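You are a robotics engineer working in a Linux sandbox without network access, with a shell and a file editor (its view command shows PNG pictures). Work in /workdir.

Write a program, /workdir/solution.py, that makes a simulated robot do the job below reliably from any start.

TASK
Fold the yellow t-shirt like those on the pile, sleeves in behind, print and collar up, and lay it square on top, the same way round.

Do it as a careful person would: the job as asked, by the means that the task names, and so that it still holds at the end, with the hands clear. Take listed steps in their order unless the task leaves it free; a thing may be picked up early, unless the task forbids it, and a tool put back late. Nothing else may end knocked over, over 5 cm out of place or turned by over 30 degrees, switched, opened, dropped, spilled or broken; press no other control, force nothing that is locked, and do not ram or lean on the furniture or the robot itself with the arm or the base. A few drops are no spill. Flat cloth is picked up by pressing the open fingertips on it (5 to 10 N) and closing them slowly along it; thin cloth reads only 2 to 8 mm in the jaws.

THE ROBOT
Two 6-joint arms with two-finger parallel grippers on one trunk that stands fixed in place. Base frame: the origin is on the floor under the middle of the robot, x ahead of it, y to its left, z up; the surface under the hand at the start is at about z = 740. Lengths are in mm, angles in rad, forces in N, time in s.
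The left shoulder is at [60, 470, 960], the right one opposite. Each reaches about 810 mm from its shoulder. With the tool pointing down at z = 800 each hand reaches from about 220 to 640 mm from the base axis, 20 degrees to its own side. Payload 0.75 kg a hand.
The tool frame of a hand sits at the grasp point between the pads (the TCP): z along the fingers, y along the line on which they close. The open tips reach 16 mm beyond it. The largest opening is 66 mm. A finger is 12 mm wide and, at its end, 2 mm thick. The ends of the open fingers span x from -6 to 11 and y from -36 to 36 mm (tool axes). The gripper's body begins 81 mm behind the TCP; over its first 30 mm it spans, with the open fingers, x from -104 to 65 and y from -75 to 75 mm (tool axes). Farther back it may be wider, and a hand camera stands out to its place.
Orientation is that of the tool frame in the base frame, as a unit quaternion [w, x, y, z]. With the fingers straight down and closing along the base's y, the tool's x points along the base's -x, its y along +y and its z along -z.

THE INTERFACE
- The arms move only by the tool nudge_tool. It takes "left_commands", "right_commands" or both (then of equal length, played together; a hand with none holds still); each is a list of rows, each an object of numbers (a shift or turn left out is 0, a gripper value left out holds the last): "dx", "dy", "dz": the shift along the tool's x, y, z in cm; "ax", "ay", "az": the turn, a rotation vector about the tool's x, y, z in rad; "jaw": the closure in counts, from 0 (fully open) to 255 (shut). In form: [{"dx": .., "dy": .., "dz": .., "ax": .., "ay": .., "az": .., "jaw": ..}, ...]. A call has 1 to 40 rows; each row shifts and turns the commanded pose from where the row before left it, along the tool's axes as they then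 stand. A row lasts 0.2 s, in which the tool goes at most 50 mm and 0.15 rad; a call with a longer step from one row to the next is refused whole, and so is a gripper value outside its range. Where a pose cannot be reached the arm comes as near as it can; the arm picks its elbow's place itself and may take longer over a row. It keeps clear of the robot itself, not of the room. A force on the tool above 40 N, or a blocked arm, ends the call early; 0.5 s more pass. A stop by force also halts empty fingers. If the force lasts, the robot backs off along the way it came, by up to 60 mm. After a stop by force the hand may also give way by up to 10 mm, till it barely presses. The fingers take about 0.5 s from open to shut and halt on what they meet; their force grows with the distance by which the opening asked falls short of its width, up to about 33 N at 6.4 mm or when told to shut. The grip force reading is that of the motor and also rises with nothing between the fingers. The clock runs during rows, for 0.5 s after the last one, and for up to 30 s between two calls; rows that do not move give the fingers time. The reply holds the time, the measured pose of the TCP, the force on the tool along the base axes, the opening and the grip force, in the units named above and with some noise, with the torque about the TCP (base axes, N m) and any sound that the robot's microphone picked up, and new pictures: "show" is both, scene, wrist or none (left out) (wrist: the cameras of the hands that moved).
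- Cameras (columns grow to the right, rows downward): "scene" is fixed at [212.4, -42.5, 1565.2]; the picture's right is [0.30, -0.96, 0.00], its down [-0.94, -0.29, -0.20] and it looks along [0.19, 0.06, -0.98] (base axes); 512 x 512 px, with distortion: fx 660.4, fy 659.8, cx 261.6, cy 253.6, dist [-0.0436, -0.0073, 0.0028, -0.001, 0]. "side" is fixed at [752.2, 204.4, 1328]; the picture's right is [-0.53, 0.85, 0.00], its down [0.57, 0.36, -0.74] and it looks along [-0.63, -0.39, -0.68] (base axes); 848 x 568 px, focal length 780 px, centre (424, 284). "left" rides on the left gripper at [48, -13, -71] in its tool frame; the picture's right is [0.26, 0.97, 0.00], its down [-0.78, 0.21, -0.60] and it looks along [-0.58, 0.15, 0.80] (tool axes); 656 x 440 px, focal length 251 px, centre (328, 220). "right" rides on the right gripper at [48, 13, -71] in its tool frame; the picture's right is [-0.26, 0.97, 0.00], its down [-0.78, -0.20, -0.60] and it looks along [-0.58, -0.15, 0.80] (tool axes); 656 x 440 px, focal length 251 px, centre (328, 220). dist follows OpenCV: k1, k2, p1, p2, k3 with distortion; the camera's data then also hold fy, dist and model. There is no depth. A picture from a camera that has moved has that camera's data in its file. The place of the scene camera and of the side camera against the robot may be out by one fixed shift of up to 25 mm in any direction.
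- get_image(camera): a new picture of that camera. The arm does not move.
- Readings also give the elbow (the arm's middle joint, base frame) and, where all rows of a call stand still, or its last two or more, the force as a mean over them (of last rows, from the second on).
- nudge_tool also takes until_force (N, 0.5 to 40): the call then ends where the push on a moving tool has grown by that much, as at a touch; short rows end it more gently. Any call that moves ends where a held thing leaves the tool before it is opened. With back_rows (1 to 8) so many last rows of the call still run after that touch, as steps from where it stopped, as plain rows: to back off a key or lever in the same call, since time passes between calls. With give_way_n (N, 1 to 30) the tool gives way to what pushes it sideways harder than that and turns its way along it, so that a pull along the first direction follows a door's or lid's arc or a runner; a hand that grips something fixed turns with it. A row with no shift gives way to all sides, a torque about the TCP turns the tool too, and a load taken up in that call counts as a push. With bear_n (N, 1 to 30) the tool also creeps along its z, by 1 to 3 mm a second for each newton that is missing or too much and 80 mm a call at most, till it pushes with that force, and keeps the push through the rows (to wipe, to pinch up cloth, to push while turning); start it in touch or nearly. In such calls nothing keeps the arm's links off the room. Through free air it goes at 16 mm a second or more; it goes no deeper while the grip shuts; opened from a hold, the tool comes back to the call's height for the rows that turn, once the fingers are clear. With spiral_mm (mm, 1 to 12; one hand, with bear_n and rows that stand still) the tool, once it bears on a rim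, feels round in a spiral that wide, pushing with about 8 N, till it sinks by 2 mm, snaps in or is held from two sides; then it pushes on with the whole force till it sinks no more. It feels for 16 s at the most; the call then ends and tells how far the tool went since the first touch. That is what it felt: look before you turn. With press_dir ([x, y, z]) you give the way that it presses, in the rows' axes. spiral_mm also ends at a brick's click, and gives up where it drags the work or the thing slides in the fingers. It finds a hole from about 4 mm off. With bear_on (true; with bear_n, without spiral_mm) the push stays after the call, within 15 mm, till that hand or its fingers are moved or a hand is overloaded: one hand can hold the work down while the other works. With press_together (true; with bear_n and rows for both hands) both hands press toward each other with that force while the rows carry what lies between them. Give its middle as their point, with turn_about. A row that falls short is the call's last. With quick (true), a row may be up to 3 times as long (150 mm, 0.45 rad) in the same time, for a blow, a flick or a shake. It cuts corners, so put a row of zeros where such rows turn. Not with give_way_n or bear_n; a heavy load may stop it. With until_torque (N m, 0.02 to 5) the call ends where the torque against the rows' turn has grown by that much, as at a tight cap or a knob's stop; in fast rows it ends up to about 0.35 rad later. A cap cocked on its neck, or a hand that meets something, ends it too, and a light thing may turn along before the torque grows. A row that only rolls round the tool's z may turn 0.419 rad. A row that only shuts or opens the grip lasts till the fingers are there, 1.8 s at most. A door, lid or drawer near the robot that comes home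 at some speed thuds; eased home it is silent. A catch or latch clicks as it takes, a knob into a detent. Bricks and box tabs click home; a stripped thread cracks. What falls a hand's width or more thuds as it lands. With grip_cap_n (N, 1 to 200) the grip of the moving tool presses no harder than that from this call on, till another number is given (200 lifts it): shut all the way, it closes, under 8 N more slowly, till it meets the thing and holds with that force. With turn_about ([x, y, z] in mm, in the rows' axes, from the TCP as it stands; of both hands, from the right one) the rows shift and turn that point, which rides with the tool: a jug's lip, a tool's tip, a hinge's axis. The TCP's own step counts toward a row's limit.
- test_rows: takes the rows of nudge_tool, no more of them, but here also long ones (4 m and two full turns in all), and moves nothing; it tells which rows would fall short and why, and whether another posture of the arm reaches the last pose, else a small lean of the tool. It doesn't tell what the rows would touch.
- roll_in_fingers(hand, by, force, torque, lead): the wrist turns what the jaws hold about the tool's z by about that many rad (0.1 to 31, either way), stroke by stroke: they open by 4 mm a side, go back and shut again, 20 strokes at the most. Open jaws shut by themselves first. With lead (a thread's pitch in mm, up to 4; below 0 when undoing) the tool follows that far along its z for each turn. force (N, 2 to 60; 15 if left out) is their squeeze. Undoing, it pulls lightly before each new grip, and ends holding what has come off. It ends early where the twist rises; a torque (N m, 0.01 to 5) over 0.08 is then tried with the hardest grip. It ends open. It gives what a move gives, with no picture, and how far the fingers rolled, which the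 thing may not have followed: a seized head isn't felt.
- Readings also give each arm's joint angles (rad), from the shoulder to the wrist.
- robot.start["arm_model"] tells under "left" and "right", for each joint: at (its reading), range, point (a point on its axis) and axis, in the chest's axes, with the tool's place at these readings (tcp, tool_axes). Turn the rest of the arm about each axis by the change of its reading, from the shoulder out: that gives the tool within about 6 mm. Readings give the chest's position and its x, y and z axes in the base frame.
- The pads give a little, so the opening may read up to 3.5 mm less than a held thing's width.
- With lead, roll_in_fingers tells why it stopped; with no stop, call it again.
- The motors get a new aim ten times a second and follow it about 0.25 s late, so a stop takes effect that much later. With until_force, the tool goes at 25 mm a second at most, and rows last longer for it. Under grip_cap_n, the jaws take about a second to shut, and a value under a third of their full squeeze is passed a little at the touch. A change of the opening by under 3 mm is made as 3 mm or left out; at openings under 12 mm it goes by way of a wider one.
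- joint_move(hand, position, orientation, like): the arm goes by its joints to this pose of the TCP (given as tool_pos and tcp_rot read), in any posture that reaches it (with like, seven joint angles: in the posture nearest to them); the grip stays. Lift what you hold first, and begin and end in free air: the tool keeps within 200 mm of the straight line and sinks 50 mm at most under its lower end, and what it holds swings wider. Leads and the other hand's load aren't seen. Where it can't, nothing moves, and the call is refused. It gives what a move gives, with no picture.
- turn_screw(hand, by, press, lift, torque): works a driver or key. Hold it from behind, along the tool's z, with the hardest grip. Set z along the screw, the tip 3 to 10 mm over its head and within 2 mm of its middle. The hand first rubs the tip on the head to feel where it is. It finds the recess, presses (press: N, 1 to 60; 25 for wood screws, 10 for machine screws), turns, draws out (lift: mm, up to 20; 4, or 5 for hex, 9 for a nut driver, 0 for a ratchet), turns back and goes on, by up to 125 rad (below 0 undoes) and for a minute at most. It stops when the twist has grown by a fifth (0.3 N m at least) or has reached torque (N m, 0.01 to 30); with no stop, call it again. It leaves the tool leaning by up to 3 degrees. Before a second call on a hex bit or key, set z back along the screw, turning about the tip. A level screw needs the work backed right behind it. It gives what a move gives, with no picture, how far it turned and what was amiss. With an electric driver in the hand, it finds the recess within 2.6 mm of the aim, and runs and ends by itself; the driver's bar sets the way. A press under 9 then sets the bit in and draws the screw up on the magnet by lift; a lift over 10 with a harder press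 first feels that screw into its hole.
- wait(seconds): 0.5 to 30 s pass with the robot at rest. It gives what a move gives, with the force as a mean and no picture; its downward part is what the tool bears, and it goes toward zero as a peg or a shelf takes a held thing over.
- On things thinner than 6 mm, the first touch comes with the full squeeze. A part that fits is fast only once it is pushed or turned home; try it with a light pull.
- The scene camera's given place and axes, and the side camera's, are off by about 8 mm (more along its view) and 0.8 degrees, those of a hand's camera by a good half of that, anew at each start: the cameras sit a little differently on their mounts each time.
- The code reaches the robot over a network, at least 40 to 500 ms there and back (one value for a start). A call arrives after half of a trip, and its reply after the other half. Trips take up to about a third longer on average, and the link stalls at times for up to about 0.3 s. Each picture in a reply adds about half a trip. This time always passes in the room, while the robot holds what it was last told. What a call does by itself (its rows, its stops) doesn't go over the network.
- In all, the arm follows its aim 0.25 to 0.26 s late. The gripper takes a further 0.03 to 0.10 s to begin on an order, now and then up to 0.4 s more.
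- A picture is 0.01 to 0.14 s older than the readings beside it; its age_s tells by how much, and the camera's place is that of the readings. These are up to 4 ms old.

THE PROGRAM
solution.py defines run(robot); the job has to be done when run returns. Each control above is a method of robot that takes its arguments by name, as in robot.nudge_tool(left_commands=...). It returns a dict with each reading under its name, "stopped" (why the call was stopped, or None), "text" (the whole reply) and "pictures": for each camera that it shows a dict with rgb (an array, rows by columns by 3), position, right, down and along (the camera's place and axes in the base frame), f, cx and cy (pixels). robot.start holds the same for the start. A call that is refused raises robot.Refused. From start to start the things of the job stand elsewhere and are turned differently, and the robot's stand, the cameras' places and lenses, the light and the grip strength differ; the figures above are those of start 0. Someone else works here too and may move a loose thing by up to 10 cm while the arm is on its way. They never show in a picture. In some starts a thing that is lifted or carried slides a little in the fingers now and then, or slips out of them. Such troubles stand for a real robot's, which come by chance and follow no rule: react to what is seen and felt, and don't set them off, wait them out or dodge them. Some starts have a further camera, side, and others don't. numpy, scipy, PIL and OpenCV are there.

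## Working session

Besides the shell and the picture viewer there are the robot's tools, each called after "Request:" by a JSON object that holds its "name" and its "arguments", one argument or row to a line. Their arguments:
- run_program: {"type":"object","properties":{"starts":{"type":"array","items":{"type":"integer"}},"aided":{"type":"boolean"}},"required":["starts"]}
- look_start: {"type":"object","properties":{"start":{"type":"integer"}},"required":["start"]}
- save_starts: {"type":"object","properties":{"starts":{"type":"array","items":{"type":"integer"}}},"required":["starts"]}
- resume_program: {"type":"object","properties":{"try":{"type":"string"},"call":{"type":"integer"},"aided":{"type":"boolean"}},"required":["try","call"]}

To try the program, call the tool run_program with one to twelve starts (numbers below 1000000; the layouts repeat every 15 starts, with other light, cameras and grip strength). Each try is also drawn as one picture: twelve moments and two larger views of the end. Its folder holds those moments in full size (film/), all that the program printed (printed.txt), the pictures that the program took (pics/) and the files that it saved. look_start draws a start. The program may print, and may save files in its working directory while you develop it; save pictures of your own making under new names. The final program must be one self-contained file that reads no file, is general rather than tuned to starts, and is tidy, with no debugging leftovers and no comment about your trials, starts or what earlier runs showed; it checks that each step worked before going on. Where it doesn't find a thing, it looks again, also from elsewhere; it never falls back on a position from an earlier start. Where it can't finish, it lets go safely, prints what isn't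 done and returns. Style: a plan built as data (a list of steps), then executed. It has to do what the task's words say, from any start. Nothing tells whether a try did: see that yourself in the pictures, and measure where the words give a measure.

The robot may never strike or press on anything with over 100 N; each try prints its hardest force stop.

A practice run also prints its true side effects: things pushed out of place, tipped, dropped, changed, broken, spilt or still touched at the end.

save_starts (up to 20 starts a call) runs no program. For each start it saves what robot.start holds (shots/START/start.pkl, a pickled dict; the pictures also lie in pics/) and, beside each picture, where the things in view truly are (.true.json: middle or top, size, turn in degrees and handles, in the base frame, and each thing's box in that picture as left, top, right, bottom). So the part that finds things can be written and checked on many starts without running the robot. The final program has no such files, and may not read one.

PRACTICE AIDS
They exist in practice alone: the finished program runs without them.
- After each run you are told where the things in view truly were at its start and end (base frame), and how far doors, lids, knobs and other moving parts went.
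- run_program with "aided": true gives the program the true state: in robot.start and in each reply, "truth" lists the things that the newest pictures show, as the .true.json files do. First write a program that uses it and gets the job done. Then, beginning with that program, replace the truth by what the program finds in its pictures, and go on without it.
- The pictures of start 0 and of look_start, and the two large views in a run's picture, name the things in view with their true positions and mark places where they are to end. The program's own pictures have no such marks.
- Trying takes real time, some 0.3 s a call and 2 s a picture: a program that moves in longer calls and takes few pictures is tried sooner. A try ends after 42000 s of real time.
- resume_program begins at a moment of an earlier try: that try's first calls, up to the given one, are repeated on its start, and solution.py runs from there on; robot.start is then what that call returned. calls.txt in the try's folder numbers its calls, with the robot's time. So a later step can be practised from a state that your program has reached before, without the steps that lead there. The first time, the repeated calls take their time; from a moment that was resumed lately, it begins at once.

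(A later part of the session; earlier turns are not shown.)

```bash
cd /workdir && ls && wc -l src/*.py && cat mk.sh && cat src/d_job.py
```

```text
dev
mk.sh
pics
runs
shots
solution.py
src
src_v1
src_v2
src_v3
src_v4
src_v5
start0
tmp
  248 src/a_geometry.py
  252 src/b_vision.py
  283 src/c_body.py
  453 src/d_job.py
 1236 total
#!/bin/sh
cd /workdir
if [ $# -eq 0 ]; then cat src/a_geometry.py src/b_vision.py src/c_body.py src/d_job.py > solution.py
else cat src/a_geometry.py src/b_vision.py src/c_body.py src/d_job.py dev/harness.py dev/over.py "$@" > solution.py; fi
# ---------------------------------------------------------------- folding

FOLD_LINE = 92.0  # the sides are folded in this far from the shirt's middle line
NEAR, FAR = 1, -1  # the shirt's sides, while it lies with its collar to the robot's left
ONE_SIDE_IN = np.minimum(SHIRT, (np.inf, FOLD_LINE + 6))
# What each hand folds of a side: from and to which u, and up to which v it counts as folded in.
PARTS = {"left": (250, 400, FOLD_LINE + 40), "right": (15, 45, FOLD_LINE + 25)}
# How each hand folds its part: how far short of the mirrored place it ends, how high, its twist,
# and how far it goes toward the hem.
Swing = namedtuple("Swing", "short rise twist drift")
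SWINGS = {NEAR: {"left": Swing(63, 6, -65, 0), "right": Swing(13, 6, 0, 10)},
          FAR: {"left": Swing(51, 16, 65, 0), "right": Swing(13, 6, 0, 2)}}
# Laying the shirt down draws it to the right and turns it, so it is aimed off by this much.
AIM_ASIDE, AIM_TURN = 6.0, -3.0
# Where the laid shirt is held down, and which way it is drawn smooth from there.
TO_FOLD = [(70, 0, 180), (62, 42, 150), (62, -42, -150)]
TO_SIDES = [(145, -18, 90), (145, 18, -90)]
NEAT = 25.0    # by so much the folded shirt's size and edges may differ from the pile's
SQUARE = 10.0  # and by so much it may be turned against the pile
WHOLE = 0.86   # a print that looks smaller than this share of the one below is creased or covered


def arc(start, reach, rise, twist):
    """The path of an edge that is folded over to the place that lies reach from its start."""
    path, span, across = [], np.linalg.norm(reach), heading(reach)
    for share in np.arange(1, 19) / 18:
        cos, sin = np.cos(np.pi * share), np.sin(np.pi * share)
        height = 0.425 * span * (0.6 * sin + 0.4 * (1 - abs(cos))) + share * rise
        tilt = -share * (start[4:] + 30 * unit(across + twist / 2))
        path.append(start + pose(reach * (1 - cos) / 2, height, twist * (1 - cos) / 2, tilt))
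    return path + path[-1:]


def hem_course(end):
    """How the hem goes to the collar, as (distance along the strip, height). It first draws the
    strip nearer, so that the collar is within reach."""
    back = [(0, 20), (0, 45), (-5, 70), (-20, 95), (-40, 118), (-55, 132), (-67, 140)]
    over = [(-45, 150), (-15, 157), (15, 162), (45, 165)]
    down = [(70 + (end - 70) * np.sin(angle), 22 + 143 * np.cos(angle) * (0.75 + 0.25 * np.cos(angle)))
            for angle in np.linspace(0, np.pi / 2, 11)]
    return back + over + down + down[-1:]


def lifting_course(height):
    """How the folded shirt is lifted by its fold, as (along it, across, height, turn, dip). It is
    drawn straight until it hangs free, which keeps its sides folded in."""
    return [(0, 0, 10, 0, 10), (0, 0, 30, 0, 8), (-5, 0, 60, 0, 5), (-25, 0, 100, 0, 0), (-55, 0, 140, 0, 0),
            (-85, 0, 175, 0, 0), (-100, 0, 205, 0, 0), (-100, -5, 215, 0, 0), (-95, -45, 230, 10, 0),
            (-50, -170, height, 50, 0)]


def laying_course(hanging):
    """How a hanging shirt is laid on the pile, as (distance short of its place, height). Its end
    is drawn in over the pile's edge; a last push from beyond its place spreads the collar."""
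    down = [(hanging + 44, hanging + 25), (hanging + 44, hanging + 5)]
    slope = np.linspace((hanging + 38, hanging - 22), (-3, 20), 13)
    return [*down, *slope, (-14, 17), *np.linspace((-21, 15), (28, 14), 5), (28, 14)]


class Job:
    """What is known of the shirt and the pile, and what the plan's steps do with them."""

    def __init__(self, robot):
        self.body = Body(robot)
        self.frame = None     # where the shirt lies
        self.outline = SHIRT  # its shape
        self.box = None       # its measures, once both sides are in
        self.map = None       # how it looks, as long as nothing has touched it
        self.pile = None      # the pile as it was without the shirt
        self.laid = None      # and with the shirt on it

    # ---- looking

    def middle(self):
        return self.frame.world(middle_of(self.outline))

    def mapped(self, views):
        found = Map(views, self.middle(), 410)
        if self.pile:
            found.known &= found.xy[..., 1] > self.pile.box.middle()[1] + 145
            found.cloth &= found.known
        return found

    def search(self, outline):
        return self.map.search(outline, self.frame.yaw + np.arange(-32, 33, 4))

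    def seen_flat(self, outline):
        """Take the shirt's place from the map, if it shows the shirt's unfolded part."""
        unfolded = outline[:, 1].max() - 65
        frame, agreeing = self.map.fit(SHIRT, self.search(outline), MIDDLE, lambda uv: uv[:, 1] < unfolded)
        if agreeing < 0.6 or self.map.filled(frame.world(outline)) < 0.8:
            return False
        self.frame = frame
        return True

    def seen_folded(self, size):
        """Take the shirt's place and shape from the map, if it shows it folded to about this size."""
        box = self.map.box(size, self.search(size.polygon()))
        if not box or abs(box.length - size.length) > 35 or abs(box.width - size.width) > 35:
            return False
        self.frame, self.outline, self.box = box.frame, box.polygon(), box
        return True

    def seen_as_it_was(self):
        return self.seen_folded(self.box) if self.box else self.seen_flat(self.outline)

    def observe(self, *shapes):
        """Which of the tests for a shape is the first to find the shirt. Looks from more places if need be."""
        views = []
        for places in (LOOK, LOOK_ROUND):
            if self.map is None or views:
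                views += self.body.look(self.middle(), places)
                self.map = self.mapped(views)
            for number, seen in enumerate(shapes):
                if seen():
                    return number
        raise Trouble("the shirt is not to be seen lying in a shape that can be worked on")

    def lying_out(self, frame, side):
        """The outermost point of each hand's part of a side, where that is not folded in."""
        u, v = (frame.local(self.map.edge()) * (1, side)).T
        points = {}
        for hand, (low, high, limit) in PARTS.items():
            out = np.flatnonzero((u > low) & (u < high) & (v > limit) & (v < 320))
            if len(out) > 8:
                k = out[v[out].argmax()]
                points[hand] = frame.world((u[k], side * v[k]))
        return points

    def approach(self, goals, **options):
        """Go above the cloth and make sure that it has not been moved meanwhile. Gives the views."""
        self.body.travel(goals, **options)
        views = {name: self.body.view(name) for name in [*goals, "scene"]}
        before, self.map = self.map, None
        if before and before.differs(views.values()):
            if before.differs(self.body.look(self.middle())):
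                raise Trouble("the shirt has been moved")
            self.body.travel(goals, **options)
        return views

    def survey_pile(self, places):
        """The pile, looked for at one place after the other, or None."""
        for place in places:
            views = self.body.look(np.array(place), LOOK_AHEAD, ["right"])
            patch = Map(views, place, 300, TABLE + 60).print_patch()
            pile = patch and pile_in(views + self.body.look(patch.middle, LOOK_HIGH, ["right"]), patch.middle)
            if pile:
                return pile
        return None

    # ---- handling

    def aimed(self, grip, view, top, at_corner):
        """The grip, put right by how the cloth's edge lies in a close view. Away from a corner the
        view tells nothing about the place along the edge."""
        spot, inward = self.frame.local(grip.edge), unit(grip.inward)
        close, agreeing = Map([view], grip.edge, 170, top, step=1.0).fit(
            self.outline, self.frame, spot, lambda uv: np.linalg.norm(uv - spot, axis=1) < (100 if at_corner else 60))
        if agreeing < 0.75:
            return grip
        if at_corner:
            return grip._replace(edge=close.world(spot), inward=grip.inward + close.yaw - self.frame.yaw)
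        return grip._replace(edge=grip.edge + inward * ((close.world(spot) - grip.edge) @ inward))

    def grab(self, grips, top, at_corner=True):
        """Pinch the cloth at the grips. A hand that misses it tries again farther in, and then
        goes by the map for its place along the edge."""
        body = self.body
        for _ in range(3):
            views = self.approach({hand: body.grip_pose(hand, grip, 815) for hand, grip in grips.items()}, clear=815)
            body.pinch({hand: self.aimed(grip, views[hand], top, at_corner) for hand, grip in grips.items()}, top)
            grips = {hand: grip._replace(outside=grip.outside - 4)
                     for hand, grip in grips.items() if not body.holds(hand)}
            if not grips:
                return
            at_corner = False
            body.hold(grips, [30])
            body.shift(grips, z=50)
        raise Trouble("the fingers do not get hold of the cloth")

    # ---- the steps, each followed by its check

    def find_shirt(self):
        """Find the flat shirt, and learn from its outline where the hands and cameras truly are."""
        body = self.body
        for place in [(440, 40), (480, 200), (480, -120)]:
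            views = body.look(np.array(place))
            frame = Map(views, place, 460, step=4).search(SHIRT, range(-180, 180, 4))
            views += body.look(frame.world(MIDDLE), LOOK_ROUND)
            frame, agreeing = calibrate(views, body.arms, body.mounts, frame)
            if agreeing > 0.85:
                self.frame = frame
                return

    def shirt_is_found(self):
        return self.frame is not None

    def make_room(self):
        self.body.travel({"left": REST["left"]})

    def pile_is_found(self):
        known = [self.pile.patch.middle] if self.pile else []
        found = self.survey_pile(known + [(400, -400), (420, -600), (560, -300)])
        self.pile = found or self.pile
        return found is not None

    def goal_of(self, place):
        """The frame that a place stands for, kept clear of the pile."""
        (x, y), yaw = place.middle, place.yaw
        half_span = np.abs(Frame.placing(middle_of(self.outline), (0, 0), yaw).world(self.outline)[:, 1]).max()
        return Frame.placing(middle_of(self.outline), (x, max(y, self.pile.box.middle()[1] + half_span + 187)), yaw)

    def stations(self, goal, pivot, spots):
        """The frames that the shirt is slid through. Pulled along the line through the hands
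        before and after a wide turn, the unfolded cloth stays flat."""
        frame = self.frame
        if self.outline is not SHIRT or not 30 < abs(wrap(goal.yaw - frame.yaw)) < 150:
            return [frame, goal]
        line = unit(heading(spots["left"] - spots["right"]))
        legs = np.linalg.solve(np.c_[line @ frame.axes, line @ goal.axes], goal.world(pivot) - frame.world(pivot))
        turning = goal.world(pivot - np.clip(legs[1], -60, 0) * line)
        return [frame, Frame.placing(pivot, turning, frame.yaw), Frame.placing(pivot, turning, goal.yaw), goal]

    def slide_to(self, place):
        """Press on the shirt with both hands and slide it to the place, unless it is there.
        A hand that would be too near the beam presses farther from it."""
        if self.is_at(place):
            return
        goal, pivot = self.goal_of(place), np.array(place.pivot)
        spots = {hand: np.array(spot, float) for hand, spot in place.spots.items()}
        for _ in range(20):
            paths = self.body.sliding_paths(self.stations(goal, pivot, spots), pivot, spots, place.top)
            cramped = [hand for hand, path in paths.items() if path[0][0] < BEAM_FACE + 27 or path[0][4] < -25]
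            if not cramped:
                break
            for hand in cramped:
                spots[hand] += self.frame.axes @ (6, 0)
        self.approach({hand: shifted(path[0], z=45) for hand, path in paths.items()})
        self.body.slide(paths)
        self.frame = goal

    def is_at(self, place):
        self.observe(self.seen_as_it_was)
        goal = self.goal_of(place)
        off = np.linalg.norm(goal.world(middle_of(self.outline)) - self.middle())
        return off < 30 and abs(wrap(goal.yaw - self.frame.yaw)) < 8

    def fold_side(self, side):
        """The left hand takes the cuff and the right hand the hem's corner, and both fold them in."""
        frame, mirror, across = self.frame, np.array([1, side]), self.frame.yaw - 90 * side
        usual = {"left": Grip(frame.world((0.2 * CUFF_LOW + 0.8 * CUFF_HIGH) * mirror),
                              frame.yaw + side * (heading(CUFF_HIGH - CUFF_LOW) - 90), 10, 28, 5, -90),
                 "right": Grip(frame.world((HEM_CORNER + (19, 0)) * mirror), across, 9, 28, 5, 90)}
        edge, grips, swings = self.map.edge(), {}, {}
        for hand, outermost in self.lying_out(frame, side).items():
            grips[hand], swings[hand] = usual[hand], SWINGS[side][hand]
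            if np.linalg.norm(edge - usual[hand].edge, axis=1).min() > 25:
                grips[hand] = usual[hand]._replace(edge=outermost, inward=across)
                swings[hand] = swings[hand]._replace(short=14, twist=0)
        if not grips:
            return
        self.grab(grips, CLOTH)
        paths = {}
        for hand, (short, rise, twist, drift) in swings.items():
            span = 2 * (side * frame.local(grips[hand].edge)[1] - FOLD_LINE) - short
            reach = span * unit(across) - drift * unit(frame.yaw)
            paths[hand] = self.body.arms[hand].eased_path(arc(self.body.actual(hand), reach, rise, twist))
        self.body.carry(paths, early=11)
        self.body.let_go({hand: np.zeros(2) for hand in paths})

    def side_is_in(self, side):
        if side == NEAR:
            self.observe(lambda: self.seen_flat(ONE_SIDE_IN))
            self.outline = SHIRT if self.lying_out(self.frame, side) else ONE_SIDE_IN
            return self.outline is ONE_SIDE_IN
        return self.observe(self.seen_as_strip, self.seen_as_it_was) == 0

    def seen_as_strip(self):
        frame = self.search(STRIP.polygon())
        return not self.lying_out(frame, FAR) and not self.lying_out(frame, NEAR) and self.seen_folded(STRIP)

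    def fold_in_half(self):
        """Both hands take the hem and lay it on the collar."""
        body, strip = self.body, self.box
        u, v = strip.frame.local(self.map.edge()).T
        shoulders = v[(np.abs(u - strip.length + 50) < 25) & (np.abs(v) < strip.width / 2 + 40)]
        collar = strip.frame.world((strip.length - 50, np.percentile(shoulders, [10, 90]).mean()))
        half = max((strip.width - strip.flare) / 2 - 20, 66)
        grips = {hand: Grip(strip.frame.world((0, side * half)), strip.frame.yaw, 10, 37, 8, -90 * side, lean=24)
                 for hand, side in SIDE.items()}
        self.grab(grips, CLOTH + 1.5)
        starts = {hand: body.actual(hand) for hand in HANDS}
        between = np.mean(list(starts.values()), 0)[:2]
        course, paths = Frame(between, heading(collar - between)), {}
        for hand, start in starts.items():
            taut = (SIDE[hand] * (half + 2) - course.local(start)[1]) * course.axes[1]
            path = [shifted(start, distance * unit(course.yaw), height)
                    + min(k / 3, 1) * pose(taut, 0, 0, -8 * unit(course.yaw))
                    for k, (distance, height) in enumerate(hem_course(strip.length - 200))]
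            paths[hand] = body.arms[hand].eased_path(path)
        body.carry({hand: path[:7] for hand, path in paths.items()}, early=3, piece=7)
        body.carry({hand: path[7:] for hand, path in paths.items()})
        body.let_go({hand: 16 * unit(course.yaw) for hand in HANDS})

    def is_in_half(self):
        return self.observe(lambda: self.seen_folded(PACKET), self.seen_as_it_was) == 0

    def pile_below(self, hover):
        """The pile, shifted if its print, seen past the hanging shirt, is not where it was."""
        box, top, patch = self.pile
        for offset in [(0, -35), (60, -35), (0, 40)]:
            self.body.carry({"right": [self.body.arms["right"].eased(shifted(hover, offset, 10))] * 2}, step=18)
            seen = Map([self.body.view("right")], patch.middle, 170, top).print_patch()
            if seen and seen.area > 0.75 * patch.area:
                shift = seen.middle - patch.middle
                if np.linalg.norm(shift) > 25:
                    return Pile(box._replace(frame=Frame(box.frame.origin + shift, box.frame.yaw)), top, seen)
                break
        return self.pile

    def lay_on_pile(self):
        """The right hand lifts the shirt by its fold, turns it round and lays it down print up."""
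        body, arm = self.body, self.body.arms["right"]
        self.observe(self.seen_as_it_was)
        self.make_room()
        packet = self.box
        fold = Grip(packet.frame.world((0, -4)), packet.frame.yaw, 6, OPEN, 10, -90, scoop=24)
        self.grab({"right": fold}, CLOTH + 6.5, at_corner=False)
        start = body.actual("right")
        bite, aside = packet.frame.local(start)
        hanging, held = packet.length - bite, Frame(start, packet.frame.yaw)
        yaw = start[3] + 180 + wrap(self.pile.box.frame.yaw + AIM_TURN - packet.frame.yaw)

        def eased(hand_pose):
            return arm.eased(hand_pose, (hand_pose[3] + 90, hand_pose[3] - 90))

        def laying_path():
            box, top, _ = self.pile
            aim = Frame.placing((packet.length / 2 - bite, aside), box.frame.world((box.length / 2, AIM_ASIDE)),
                                box.frame.yaw + AIM_TURN)
            room = np.linalg.norm(aim.origin - arm.shoulder[:2]) - NEAREST
            return [eased(pose(aim.world((max(distance, -room), 0)), top + 4 + height, yaw))
                    for distance, height in laying_course(hanging)]

        lift = [eased(pose(held.world((u, v)), start[2] + height, start[3] + turned, dip * unit(held.yaw + turned)))
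                for u, v, height, turned, dip in lifting_course(self.pile.top + hanging + 29 - start[2])]
        body.carry({"right": lift[:4]}, step=18)
        body.carry({"right": lift[4:]}, piece=3, step=20)
        hover = laying_path()[0]
        body.carry({"right": [pose((430, min(hover[1], -260)), hover[2], (lift[-1][3] + yaw) / 2)]}, step=18)
        self.pile = self.pile_below(hover)
        path = laying_path()
        body.carry({"right": path[:1] * 2}, step=18)
        body.carry({"right": path[1:]}, piece=4, step=25)
        room = np.linalg.norm(path[-1][:2] - arm.shoulder[:2]) - NEAREST
        body.let_go({"right": -np.clip(room, 0, 35) * unit(self.pile.box.frame.yaw)})

    def is_on_pile(self):
        """Whether the pile has grown by a shirt with its print up."""
        self.laid = self.survey_pile([self.pile.patch.middle])
        if self.laid and self.laid.top > self.pile.top + 9:
            return True
        self.observe(self.seen_as_it_was)
        return False

    def on_pile(self, u, v, height):
        return np.r_[self.pile.box.frame.world((u, v)), self.pile.top + height]

    def print_shown(self):
        return self.laid.patch.area / self.pile.patch.area if self.laid else 0

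    def stretch(self, places):
        for u, v, way in places:
            self.body.stretch("right", self.on_pile(u, v, 20), self.pile.box.frame.yaw + way)

    def smooth(self):
        """Brush back the corners of the fold, in case they stand up, and draw the top flat."""
        for side in (1, -1):
            self.body.brush("right", self.on_pile(95, -25 * side, 52), self.on_pile(15, 100 * side, 42))
        self.stretch(TO_FOLD)

    def uncrease(self):
        """Draw the print out to both sides, unless it shows whole."""
        if self.print_shown() < WHOLE:
            self.stretch(TO_SIDES)
            self.laid = self.survey_pile([self.pile.patch.middle])

    def is_neat(self):
        """Whether the print shows whole and square, and the edges lie on those of the pile."""
        if self.print_shown() < WHOLE:
            return False
        old, new = self.pile, self.laid
        shift = np.abs(old.box.frame.axes @ (new.box.middle() - old.box.middle()))
        growth = np.abs([new.box.length - old.box.length, new.box.width - old.box.width])
        return max(shift + growth / 2) < NEAT and abs(wrap(new.patch.turn - old.patch.turn, 90)) < SQUARE


# ---------------------------------------------------------------- the plan

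# Where the shirt's middle is slid to and how it is turned there, the spots on it that the hands
# press on, the point that it turns about, and the height of its top.
Place = namedtuple("Place", "middle yaw spots pivot top")
SIDE_ON = Place((510, 100), 90, {"right": (30, -100), "left": (355, 155)}, (210, -45), CLOTH)
NEARER = Place((326, 150), 90, {"right": (50, 60), "left": (400, 55)}, MIDDLE, CLOTH + 3.5)
HEM_FIRST = Place((508, 9), 1, {"right": (40, -50), "left": (365, 65)}, MIDDLE, CLOTH + 5.5)

# Where a step's check fails, the plan is taken up again back steps earlier, till its goes are spent.
Step = namedtuple("Step", "what act check args back goes", defaults=((), 0, 4))
PLAN = [
    Step("find the shirt", Job.find_shirt, Job.shirt_is_found),
    Step("find the pile", Job.make_room, Job.pile_is_found),
    Step("turn the shirt side-on", Job.slide_to, Job.is_at, (SIDE_ON,)),
    Step("fold the near side and sleeve in", Job.fold_side, Job.side_is_in, (NEAR,), back=1),
    Step("draw the shirt nearer", Job.slide_to, Job.is_at, (NEARER,)),
    Step("fold the far side and sleeve in", Job.fold_side, Job.side_is_in, (FAR,), back=1),
    Step("turn the hem to the robot", Job.slide_to, Job.is_at, (HEM_FIRST,)),
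    Step("fold the hem up to the collar", Job.fold_in_half, Job.is_in_half, back=1),
    Step("look at the pile again", Job.make_room, Job.pile_is_found),
    Step("lay the shirt on the pile", Job.lay_on_pile, Job.is_on_pile, back=1),
    Step("smooth it out", Job.smooth, Job.is_on_pile, goes=1),
    Step("leave it neat, with no crease in the print", Job.uncrease, Job.is_neat, goes=2),
]


def attempt(job, step):
    """One go at a step. Its check looks at what has come of it, even if it broke off."""
    try:
        step.act(job, *step.args)
    except Trouble as trouble:
        print(f"Broke off the step '{step.what}': {trouble}.")
        job.map = None
        job.body.free()
    return step.check(job, *step.args)


def run(robot):
    job, index, failures = Job(robot), 0, Counter()
    try:
        while index < len(PLAN):
            if attempt(job, PLAN[index]):
                index += 1
                continue
            failures[index] += 1
            if failures[index] == PLAN[index].goes:
                raise Trouble("the step's check keeps failing")
            index -= PLAN[index].back
    except Exception as trouble:  # whatever it is, the hands still have to let go
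        print(f"Gave up: {trouble}. Not done: " + "; ".join(step.what for step in PLAN[index:]) + ".")
    try:
        job.body.free()
        job.body.travel(REST)
    except Trouble as trouble:
        print(f"The hands are not back at rest: {trouble}.")
```

```bash
cd /workdir && cat src/a_geometry.py && cat tmp/t.py && cat dev/warp.py
```

```text
"""Fold the t-shirt that lies print down on the table and lay it on the pile.

Lengths are in mm and angles in degrees, in the robot's base frame. A hand's pose is the
array [x, y, z, yaw, tx, ty]: the point between the fingertips, the turn about the vertical
(the jaws close across it), and the way and angle by which the fingers point off the vertical.
"""
from collections import Counter, namedtuple

import cv2
import numpy as np
from scipy.optimize import least_squares
from scipy.spatial.transform import Rotation

HANDS = ("left", "right")
SIDE = {"left": 1, "right": -1}
UP = np.array([0.0, 0.0, 1.0])

TABLE = 740.0
CLOTH = TABLE + 2.5                 # top of the flat shirt
BEAM_FACE, BEAM_TOP = 175.0, 833.0  # the beam that carries the arms
TIP = 16.0                          # the fingertips beyond the TCP
WRIST = 216.0                       # the wrist's centre behind the fingertips
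REACH = 575.0                       # the wrist's centre from the shoulder, at the most
NEAREST = 174.0                     # an upright hand from its shoulder's axis, at the least
OPEN = 66.0
HULL = np.array([(x, y, z) for x in (-104, 65) for y in (-75, 75) for z in (-97, -130)]
                + [(x, y, -55) for x in (-20, 20) for y in (-70, 70)], float)


class Trouble(Exception):
    """A step cannot be brought to its end."""


# ---------------------------------------------------------------- geometry

def unit(angle):
    return np.array([np.cos(np.radians(angle)), np.sin(np.radians(angle))])


def heading(vector):
    return np.degrees(np.arctan2(vector[1], vector[0]))


def wrap(angle, period=360):
    return (angle + period / 2) % period - period / 2


def turn(vector):
    """Rotation matrix of a rotation vector in degrees."""
    return Rotation.from_rotvec(np.radians(vector)).as_matrix()


def pose(xy, z, yaw, tilt=(0, 0)):
    return np.array([xy[0], xy[1], z, yaw, tilt[0], tilt[1]], float)


def shifted(hand_pose, xy=(0, 0), z=0, tilt=(0, 0)):
    return hand_pose + pose(xy, z, 0, tilt)


def axes_of(hand_pose):
    _, _, _, yaw, tx, ty = hand_pose
    return turn([ty, -tx, 0]) @ turn([0, 0, yaw]) @ np.diag([-1.0, 1.0, -1.0])


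def mirrored(half):
    """A whole outline from its left half, which ends on the middle line."""
    return np.array(half + [(u, -v) for u, v in half[-2::-1]], float)


def middle_of(polygon):
    return np.array([polygon[:, 0].max() / 2, 0])


def signed_distance(points, polygon):
    edges = np.roll(polygon, -1, 0) - polygon
    offsets = points[:, None] - polygon
    along = np.clip((offsets * edges).sum(-1) / (edges ** 2).sum(-1), 0, 1)
    gaps = ((offsets - along[..., None] * edges) ** 2).sum(-1)
    k, i = gaps.argmin(1), np.arange(len(points))
    side = edges[k, 0] * offsets[i, k, 1] - edges[k, 1] * offsets[i, k, 0]
    return np.sqrt(gaps[i, k]) * np.where(side < 0, -1, 1)


def softened(errors, scale):
    """Residuals that stop growing beyond scale, so that stray points count little."""
    return errors / np.sqrt(scale ** 2 + errors ** 2)


def fitted_line(x, y):
    """Slope and offset of the line through the points, the farthest fifth left out."""
    line = np.polyfit(x, y, 1)
    for _ in range(3):
        gaps = np.abs(np.polyval(line, x) - y)
        kept = gaps <= np.percentile(gaps, 80)
        line = np.polyfit(x[kept], y[kept], 1)
    return line


class Frame:
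    """Place and turn of a garment: u runs toward its collar, v to the left of that."""

    def __init__(self, origin, yaw):
        self.origin, self.yaw = np.array(origin[:2], float), float(yaw)
        self.axes = np.array([unit(yaw), unit(yaw + 90)])

    @staticmethod
    def placing(uv, xy, yaw):
        return Frame(np.asarray(xy) - Frame((0, 0), yaw).world(uv), yaw)

    def world(self, uv):
        return self.origin + np.asarray(uv, float) @ self.axes

    def local(self, xy):
        return (np.asarray(xy)[..., :2] - self.origin) @ self.axes.T

    def moved(self, pivot, change):
        return Frame.placing(pivot, self.world(pivot) + change[:2], self.yaw + change[2])


class Box(namedtuple("Box", "frame length width flare")):
    """A folded garment, from the middle of the end opposite its collar. It is wider by flare at
    the collar than at that end."""

    def polygon(self):
        near, far = (self.width - self.flare) / 2, (self.width + self.flare) / 2
        return mirrored([(0, near), (self.length - 22, far), (self.length, 53), (self.length - 14, 0)])

    def middle(self):
        return self.frame.world((self.length / 2, 0))


# The flat t-shirt, from the middle of its hem.
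HEM_CORNER, ARMPIT, CUFF_LOW, CUFF_HIGH = np.array([(0, 166.5), (264.5, 167), (249, 204), (342.5, 263.5)])
SHIRT = mirrored([HEM_CORNER, ARMPIT, CUFF_LOW, CUFF_HIGH, (378.5, 207.5), (406, 157.5),
                  (443.5, 67.5), (455.5, 53.5), (443, 28), (440, 0)])
MIDDLE = middle_of(SHIRT)
STRIP = Box(None, 448, 185, 0)   # about its size with the sides folded in
PACKET = Box(None, 222, 184, 0)  # and when it is all folded


# ---------------------------------------------------------------- arms

class Arm:
    """One arm's kinematics, with the offsets by which its joints differ from their readings."""

    JOINTS = [0, 1, 3, 4, 5, 6]

    def __init__(self, name, start):
        model, chest = start["arm_model"][name], np.array(start["chest position"])
        self.name = name
        self.points = np.array(model["point"])[self.JOINTS] + chest
        self.axes = np.array(model["axis"])[self.JOINTS]
        self.axes /= np.linalg.norm(self.axes, axis=1)[:, None]
        self.zero = np.array(model["at"])[self.JOINTS]
        self.tcp = np.array(model["tcp"]) + chest
        self.tool = Rotation.from_matrix(np.array(model["tool_axes"]).T).as_matrix()
        self.shoulder = self.points[1]
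        self.offsets = np.zeros(6)
        self.read(start)
        self.command = self.joints

    def read(self, reply):
        self.joints = np.array(reply[self.name + "_joint angles"])[self.JOINTS]
        self.opening = reply[self.name + "_opening"]
        self.push = reply[self.name + "_wrist_force"][2]

    def forward(self, joints):
        """The TCP, the tool's axes, and a point on each joint's axis with that axis."""
        rotation, shift, points, axes = np.eye(3), np.zeros(3), [], []
        steps = Rotation.from_rotvec(self.axes * (joints - self.zero)[:, None]).as_matrix()
        for point, axis, step in zip(self.points, self.axes, steps):
            points.append(rotation @ point + shift)
            axes.append(rotation @ axis)
            rotation = rotation @ step
            shift = points[-1] - rotation @ point
        return rotation @ self.tcp + shift, rotation @ self.tool, np.array(points), np.array(axes)

    def joints_for(self, hand_pose, near):
        """The joint readings, close to near, at which the hand truly has this pose."""
        wanted = axes_of(hand_pose)
        target, joints = hand_pose[:3] - TIP * wanted[:, 2], near + self.offsets
        for _ in range(20):
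            tcp, tool, points, axes = self.forward(joints)
            error = np.r_[target - tcp, 300 * Rotation.from_matrix(wanted @ tool.T).as_rotvec()]
            if np.abs(error).max() < 0.02:
                break
            jacobian = np.c_[np.cross(axes, tcp - points), 300 * axes].T
            joints = joints + np.linalg.solve(jacobian.T @ jacobian + 100 * np.eye(6), jacobian.T @ error)
        return joints - self.offsets

    def pose_at(self, joints):
        tcp, tool = self.forward(joints + self.offsets)[:2]
        tip, fingers = tcp + TIP * tool[:, 2], tool[:, 2]
        tilt = np.degrees(np.arccos(np.clip(-fingers[2], -1, 1))) * unit(heading(fingers))
        yaw = heading(turn([-tilt[1], tilt[0], 0]) @ -tool[:, 0])
        return pose(tip, tip[2], self.yaw_near(tip, yaw, 360), tilt)

    def actual(self):
        return self.pose_at(self.joints)

    def aim(self):
        return self.pose_at(self.command)

    def sink_aim(self, z):
        """Note that the aim has crept along the fingers to this height."""
        aim = self.aim()
        fingers = axes_of(aim)[:, 2]
        aim[:3] += fingers * (z - aim[2]) / fingers[2]
        self.command = self.joints_for(aim, self.command)

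    def outward(self, xy):
        return heading(xy[:2] - self.shoulder[:2])

    def yaw_near(self, xy, yaw, period=180):
        """The equivalent yaw that rolls the wrist least."""
        return self.outward(xy) + wrap(yaw - self.outward(xy), period)

    def shortfall(self, hand_pose):
        """By how much the pose is out of reach or too near the beam."""
        tool = axes_of(hand_pose)
        hull = hand_pose[:3] + HULL @ tool.T
        beam = np.minimum(BEAM_FACE + 18 - hull[:, 0], BEAM_TOP + 18 - hull[:, 2]).max()
        return max(np.linalg.norm(hand_pose[:3] - WRIST * tool[:, 2] - self.shoulder) - REACH, beam, 0)

    def eased(self, hand_pose, ways=None):
        """The pose, tilted as little as need be along one of the ways to be within reach and clear."""
        if not self.shortfall(hand_pose):
            return hand_pose
        options = [(angle, shifted(hand_pose, tilt=angle * unit(way)))
                   for angle in range(0, 47, 2) for way in ways or (self.outward(hand_pose), 180)]
        return min(options, key=lambda option: 0.6 * option[0] + self.shortfall(option[1]))[1]

    def eased_path(self, path, ways=None):
        """The same for a path, with the added tilt spread over its rows."""
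        added = [self.eased(hand_pose, ways) - hand_pose for hand_pose in path]
        around = [slice(max(k - 2, 0), k + 3) for k in range(len(path))]
        widened = [max(added[rows], key=np.linalg.norm) for rows in around]
        return [hand_pose + np.mean(widened[rows], 0) for hand_pose, rows in zip(path, around)]

    def balls(self):
        """Spheres (centre, radius) that cover the arm as it stands."""
        tcp, tool, points, _ = self.forward(self.joints + self.offsets)
        chain = [points[1], points[2], points[4], tcp - 110 * tool[:, 2]]
        links = [(a + (b - a) * t, 65) for a, b in zip(chain, chain[1:]) for t in np.linspace(0, 1, 6)]
        return links + [(tcp + tool @ (-20, 0, -105), 120), (tcp + tool @ (0, 0, -30), 65)]


exec(open('/workdir/dev/dark.py').read())
R=[]
for f in sorted(glob.glob('tmp/w/*.pkl')):
    old,S=load(f)
    for k,(new,vs) in enumerate(S):
        F=old.box.frame; z=new.top if new else old.top+30
        us,vv=np.arange(60,171,2.),np.arange(-76,77,2.); V,U=np.meshgrid(vv,us); out=[]
        for side in (1,-1):
            G=[];D=[]
            for v in vs:
                rgb,ok,y,p=warp(v,F,z,us,vv); L=np.log(cv2.GaussianBlur(rgb[...,0].astype(np.float32),(0,0),1)+5)
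                g=np.hypot(*np.gradient(L))*50  # % per mm
                m=cv2.erode((ok&~p).astype(np.uint8),np.ones((3,3)))>0; m&=(side*V>10)&(side*V<62)&(U>75)&(U<150)
                if m.sum()>200: G.append(np.percentile(g[m],90)); D.append(np.ptp(np.percentile(L[m],[3,80])))
            G=np.sort(G if len(G)>1 else [9,9]); D=np.sort(D if len(D)>1 else [9,9]); out.append((G[-1],G[-2],np.median(G),D[-1],D[-2],np.median(D)))
        R.append((f[6:-4],k,new.patch.area/old.patch.area if new else 0,z-old.top,*out))
pickle.dump(R,open('tmp/R.pkl','wb'))
for sel,name in ((0,'laid'),(1,'after')):
    rows=[(r[0],r[1],'LR'[s],r[2],r[3],*r[4+s]) for r in R for s in (0,1) if min(r[1],1)==sel]; rows.sort(key=lambda r:-r[6])
    print(name,len(rows),np.percentile([r[6] for r in rows],[25,50,75]).round(2))
    for r in rows[:22]: print('%s:%d%s print %.2f rise %d  grad %.1f %.1f %.1f  dark %.2f %.2f %.2f'%r)
"""warp.py runs: the survey views before laying, as laid and at the end, with the pile, to tmp/w/"""
import sys,glob,json,pickle,os
src=open('/workdir/dev/judge.py').read().split("def mosaic")[0]
src=src.replace("    before=rv(files[j-8:j-1]); after=rv(files[-7:]); return before,after,ag","""    before=rv(files[j-8:j-1]); rest=[f for f in files[j+1:] if n(f)=='right']; Z=[json.load(open(f[:-3]+'json'))['position'][2] for f in rest]
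    starts=[]; i=0
    while i+7<=len(rest):
        A=[json.load(open(f[:-3]+'json')) for f in rest[i:i+3]]
        if all(a['right'][1]>.9 for a in A): starts.append(i); i+=7
        else: i+=1
    return before,[rv(rest[i:i+7]) for i in starts],ag""")
exec(src)
def one(d):
    name=d.split('/')[-1].replace('start',''); f=f'/workdir/tmp/w/{name}.pkl'
    if os.path.exists(f): return name
    try:
        before,surveys,ag=rebuild(d); old=pile_in(before,Map(before[:3],(400,-400),330,800).print_patch().middle); out=[]
        for vs in surveys:
            new=pile_in(vs,old.patch.middle)
            out.append(dict(new=new and dict(top=new.top,mid=new.patch.middle,area=new.patch.area,turn=new.patch.turn,box=(new.box.frame.origin,new.box.frame.yaw,*new.box[1:])),
                views=[dict(jpg=cv2.imencode('.jpg',v.rgb,[1,97])[1],hidden=cv2.imencode('.png',v.hidden)[1],placed=v.placed(),focal=v.focal,centre=v.centre,lens=v.lens) for v in vs]))
        pickle.dump(dict(old=dict(top=old.top,mid=old.patch.middle,area=old.patch.area,turn=old.patch.turn,box=(old.box.frame.origin,old.box.frame.yaw,*old.box[1:])),surveys=out),open(f,'wb'))
        return f'{name}:{len(out)}'
    except Exception as e: return f'{name} ERR {e!r}'
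if __name__=='__main__':
    from multiprocessing import Pool
    cv2.setNumThreads(1); os.makedirs('/workdir/tmp/w',exist_ok=True)
    ds=[d for r in sys.argv[1].split(',') for d in sorted(glob.glob(f'/workdir/runs/{r}_start*'))]
    with Pool(2) as p: print(*p.map(one,ds,1))
```

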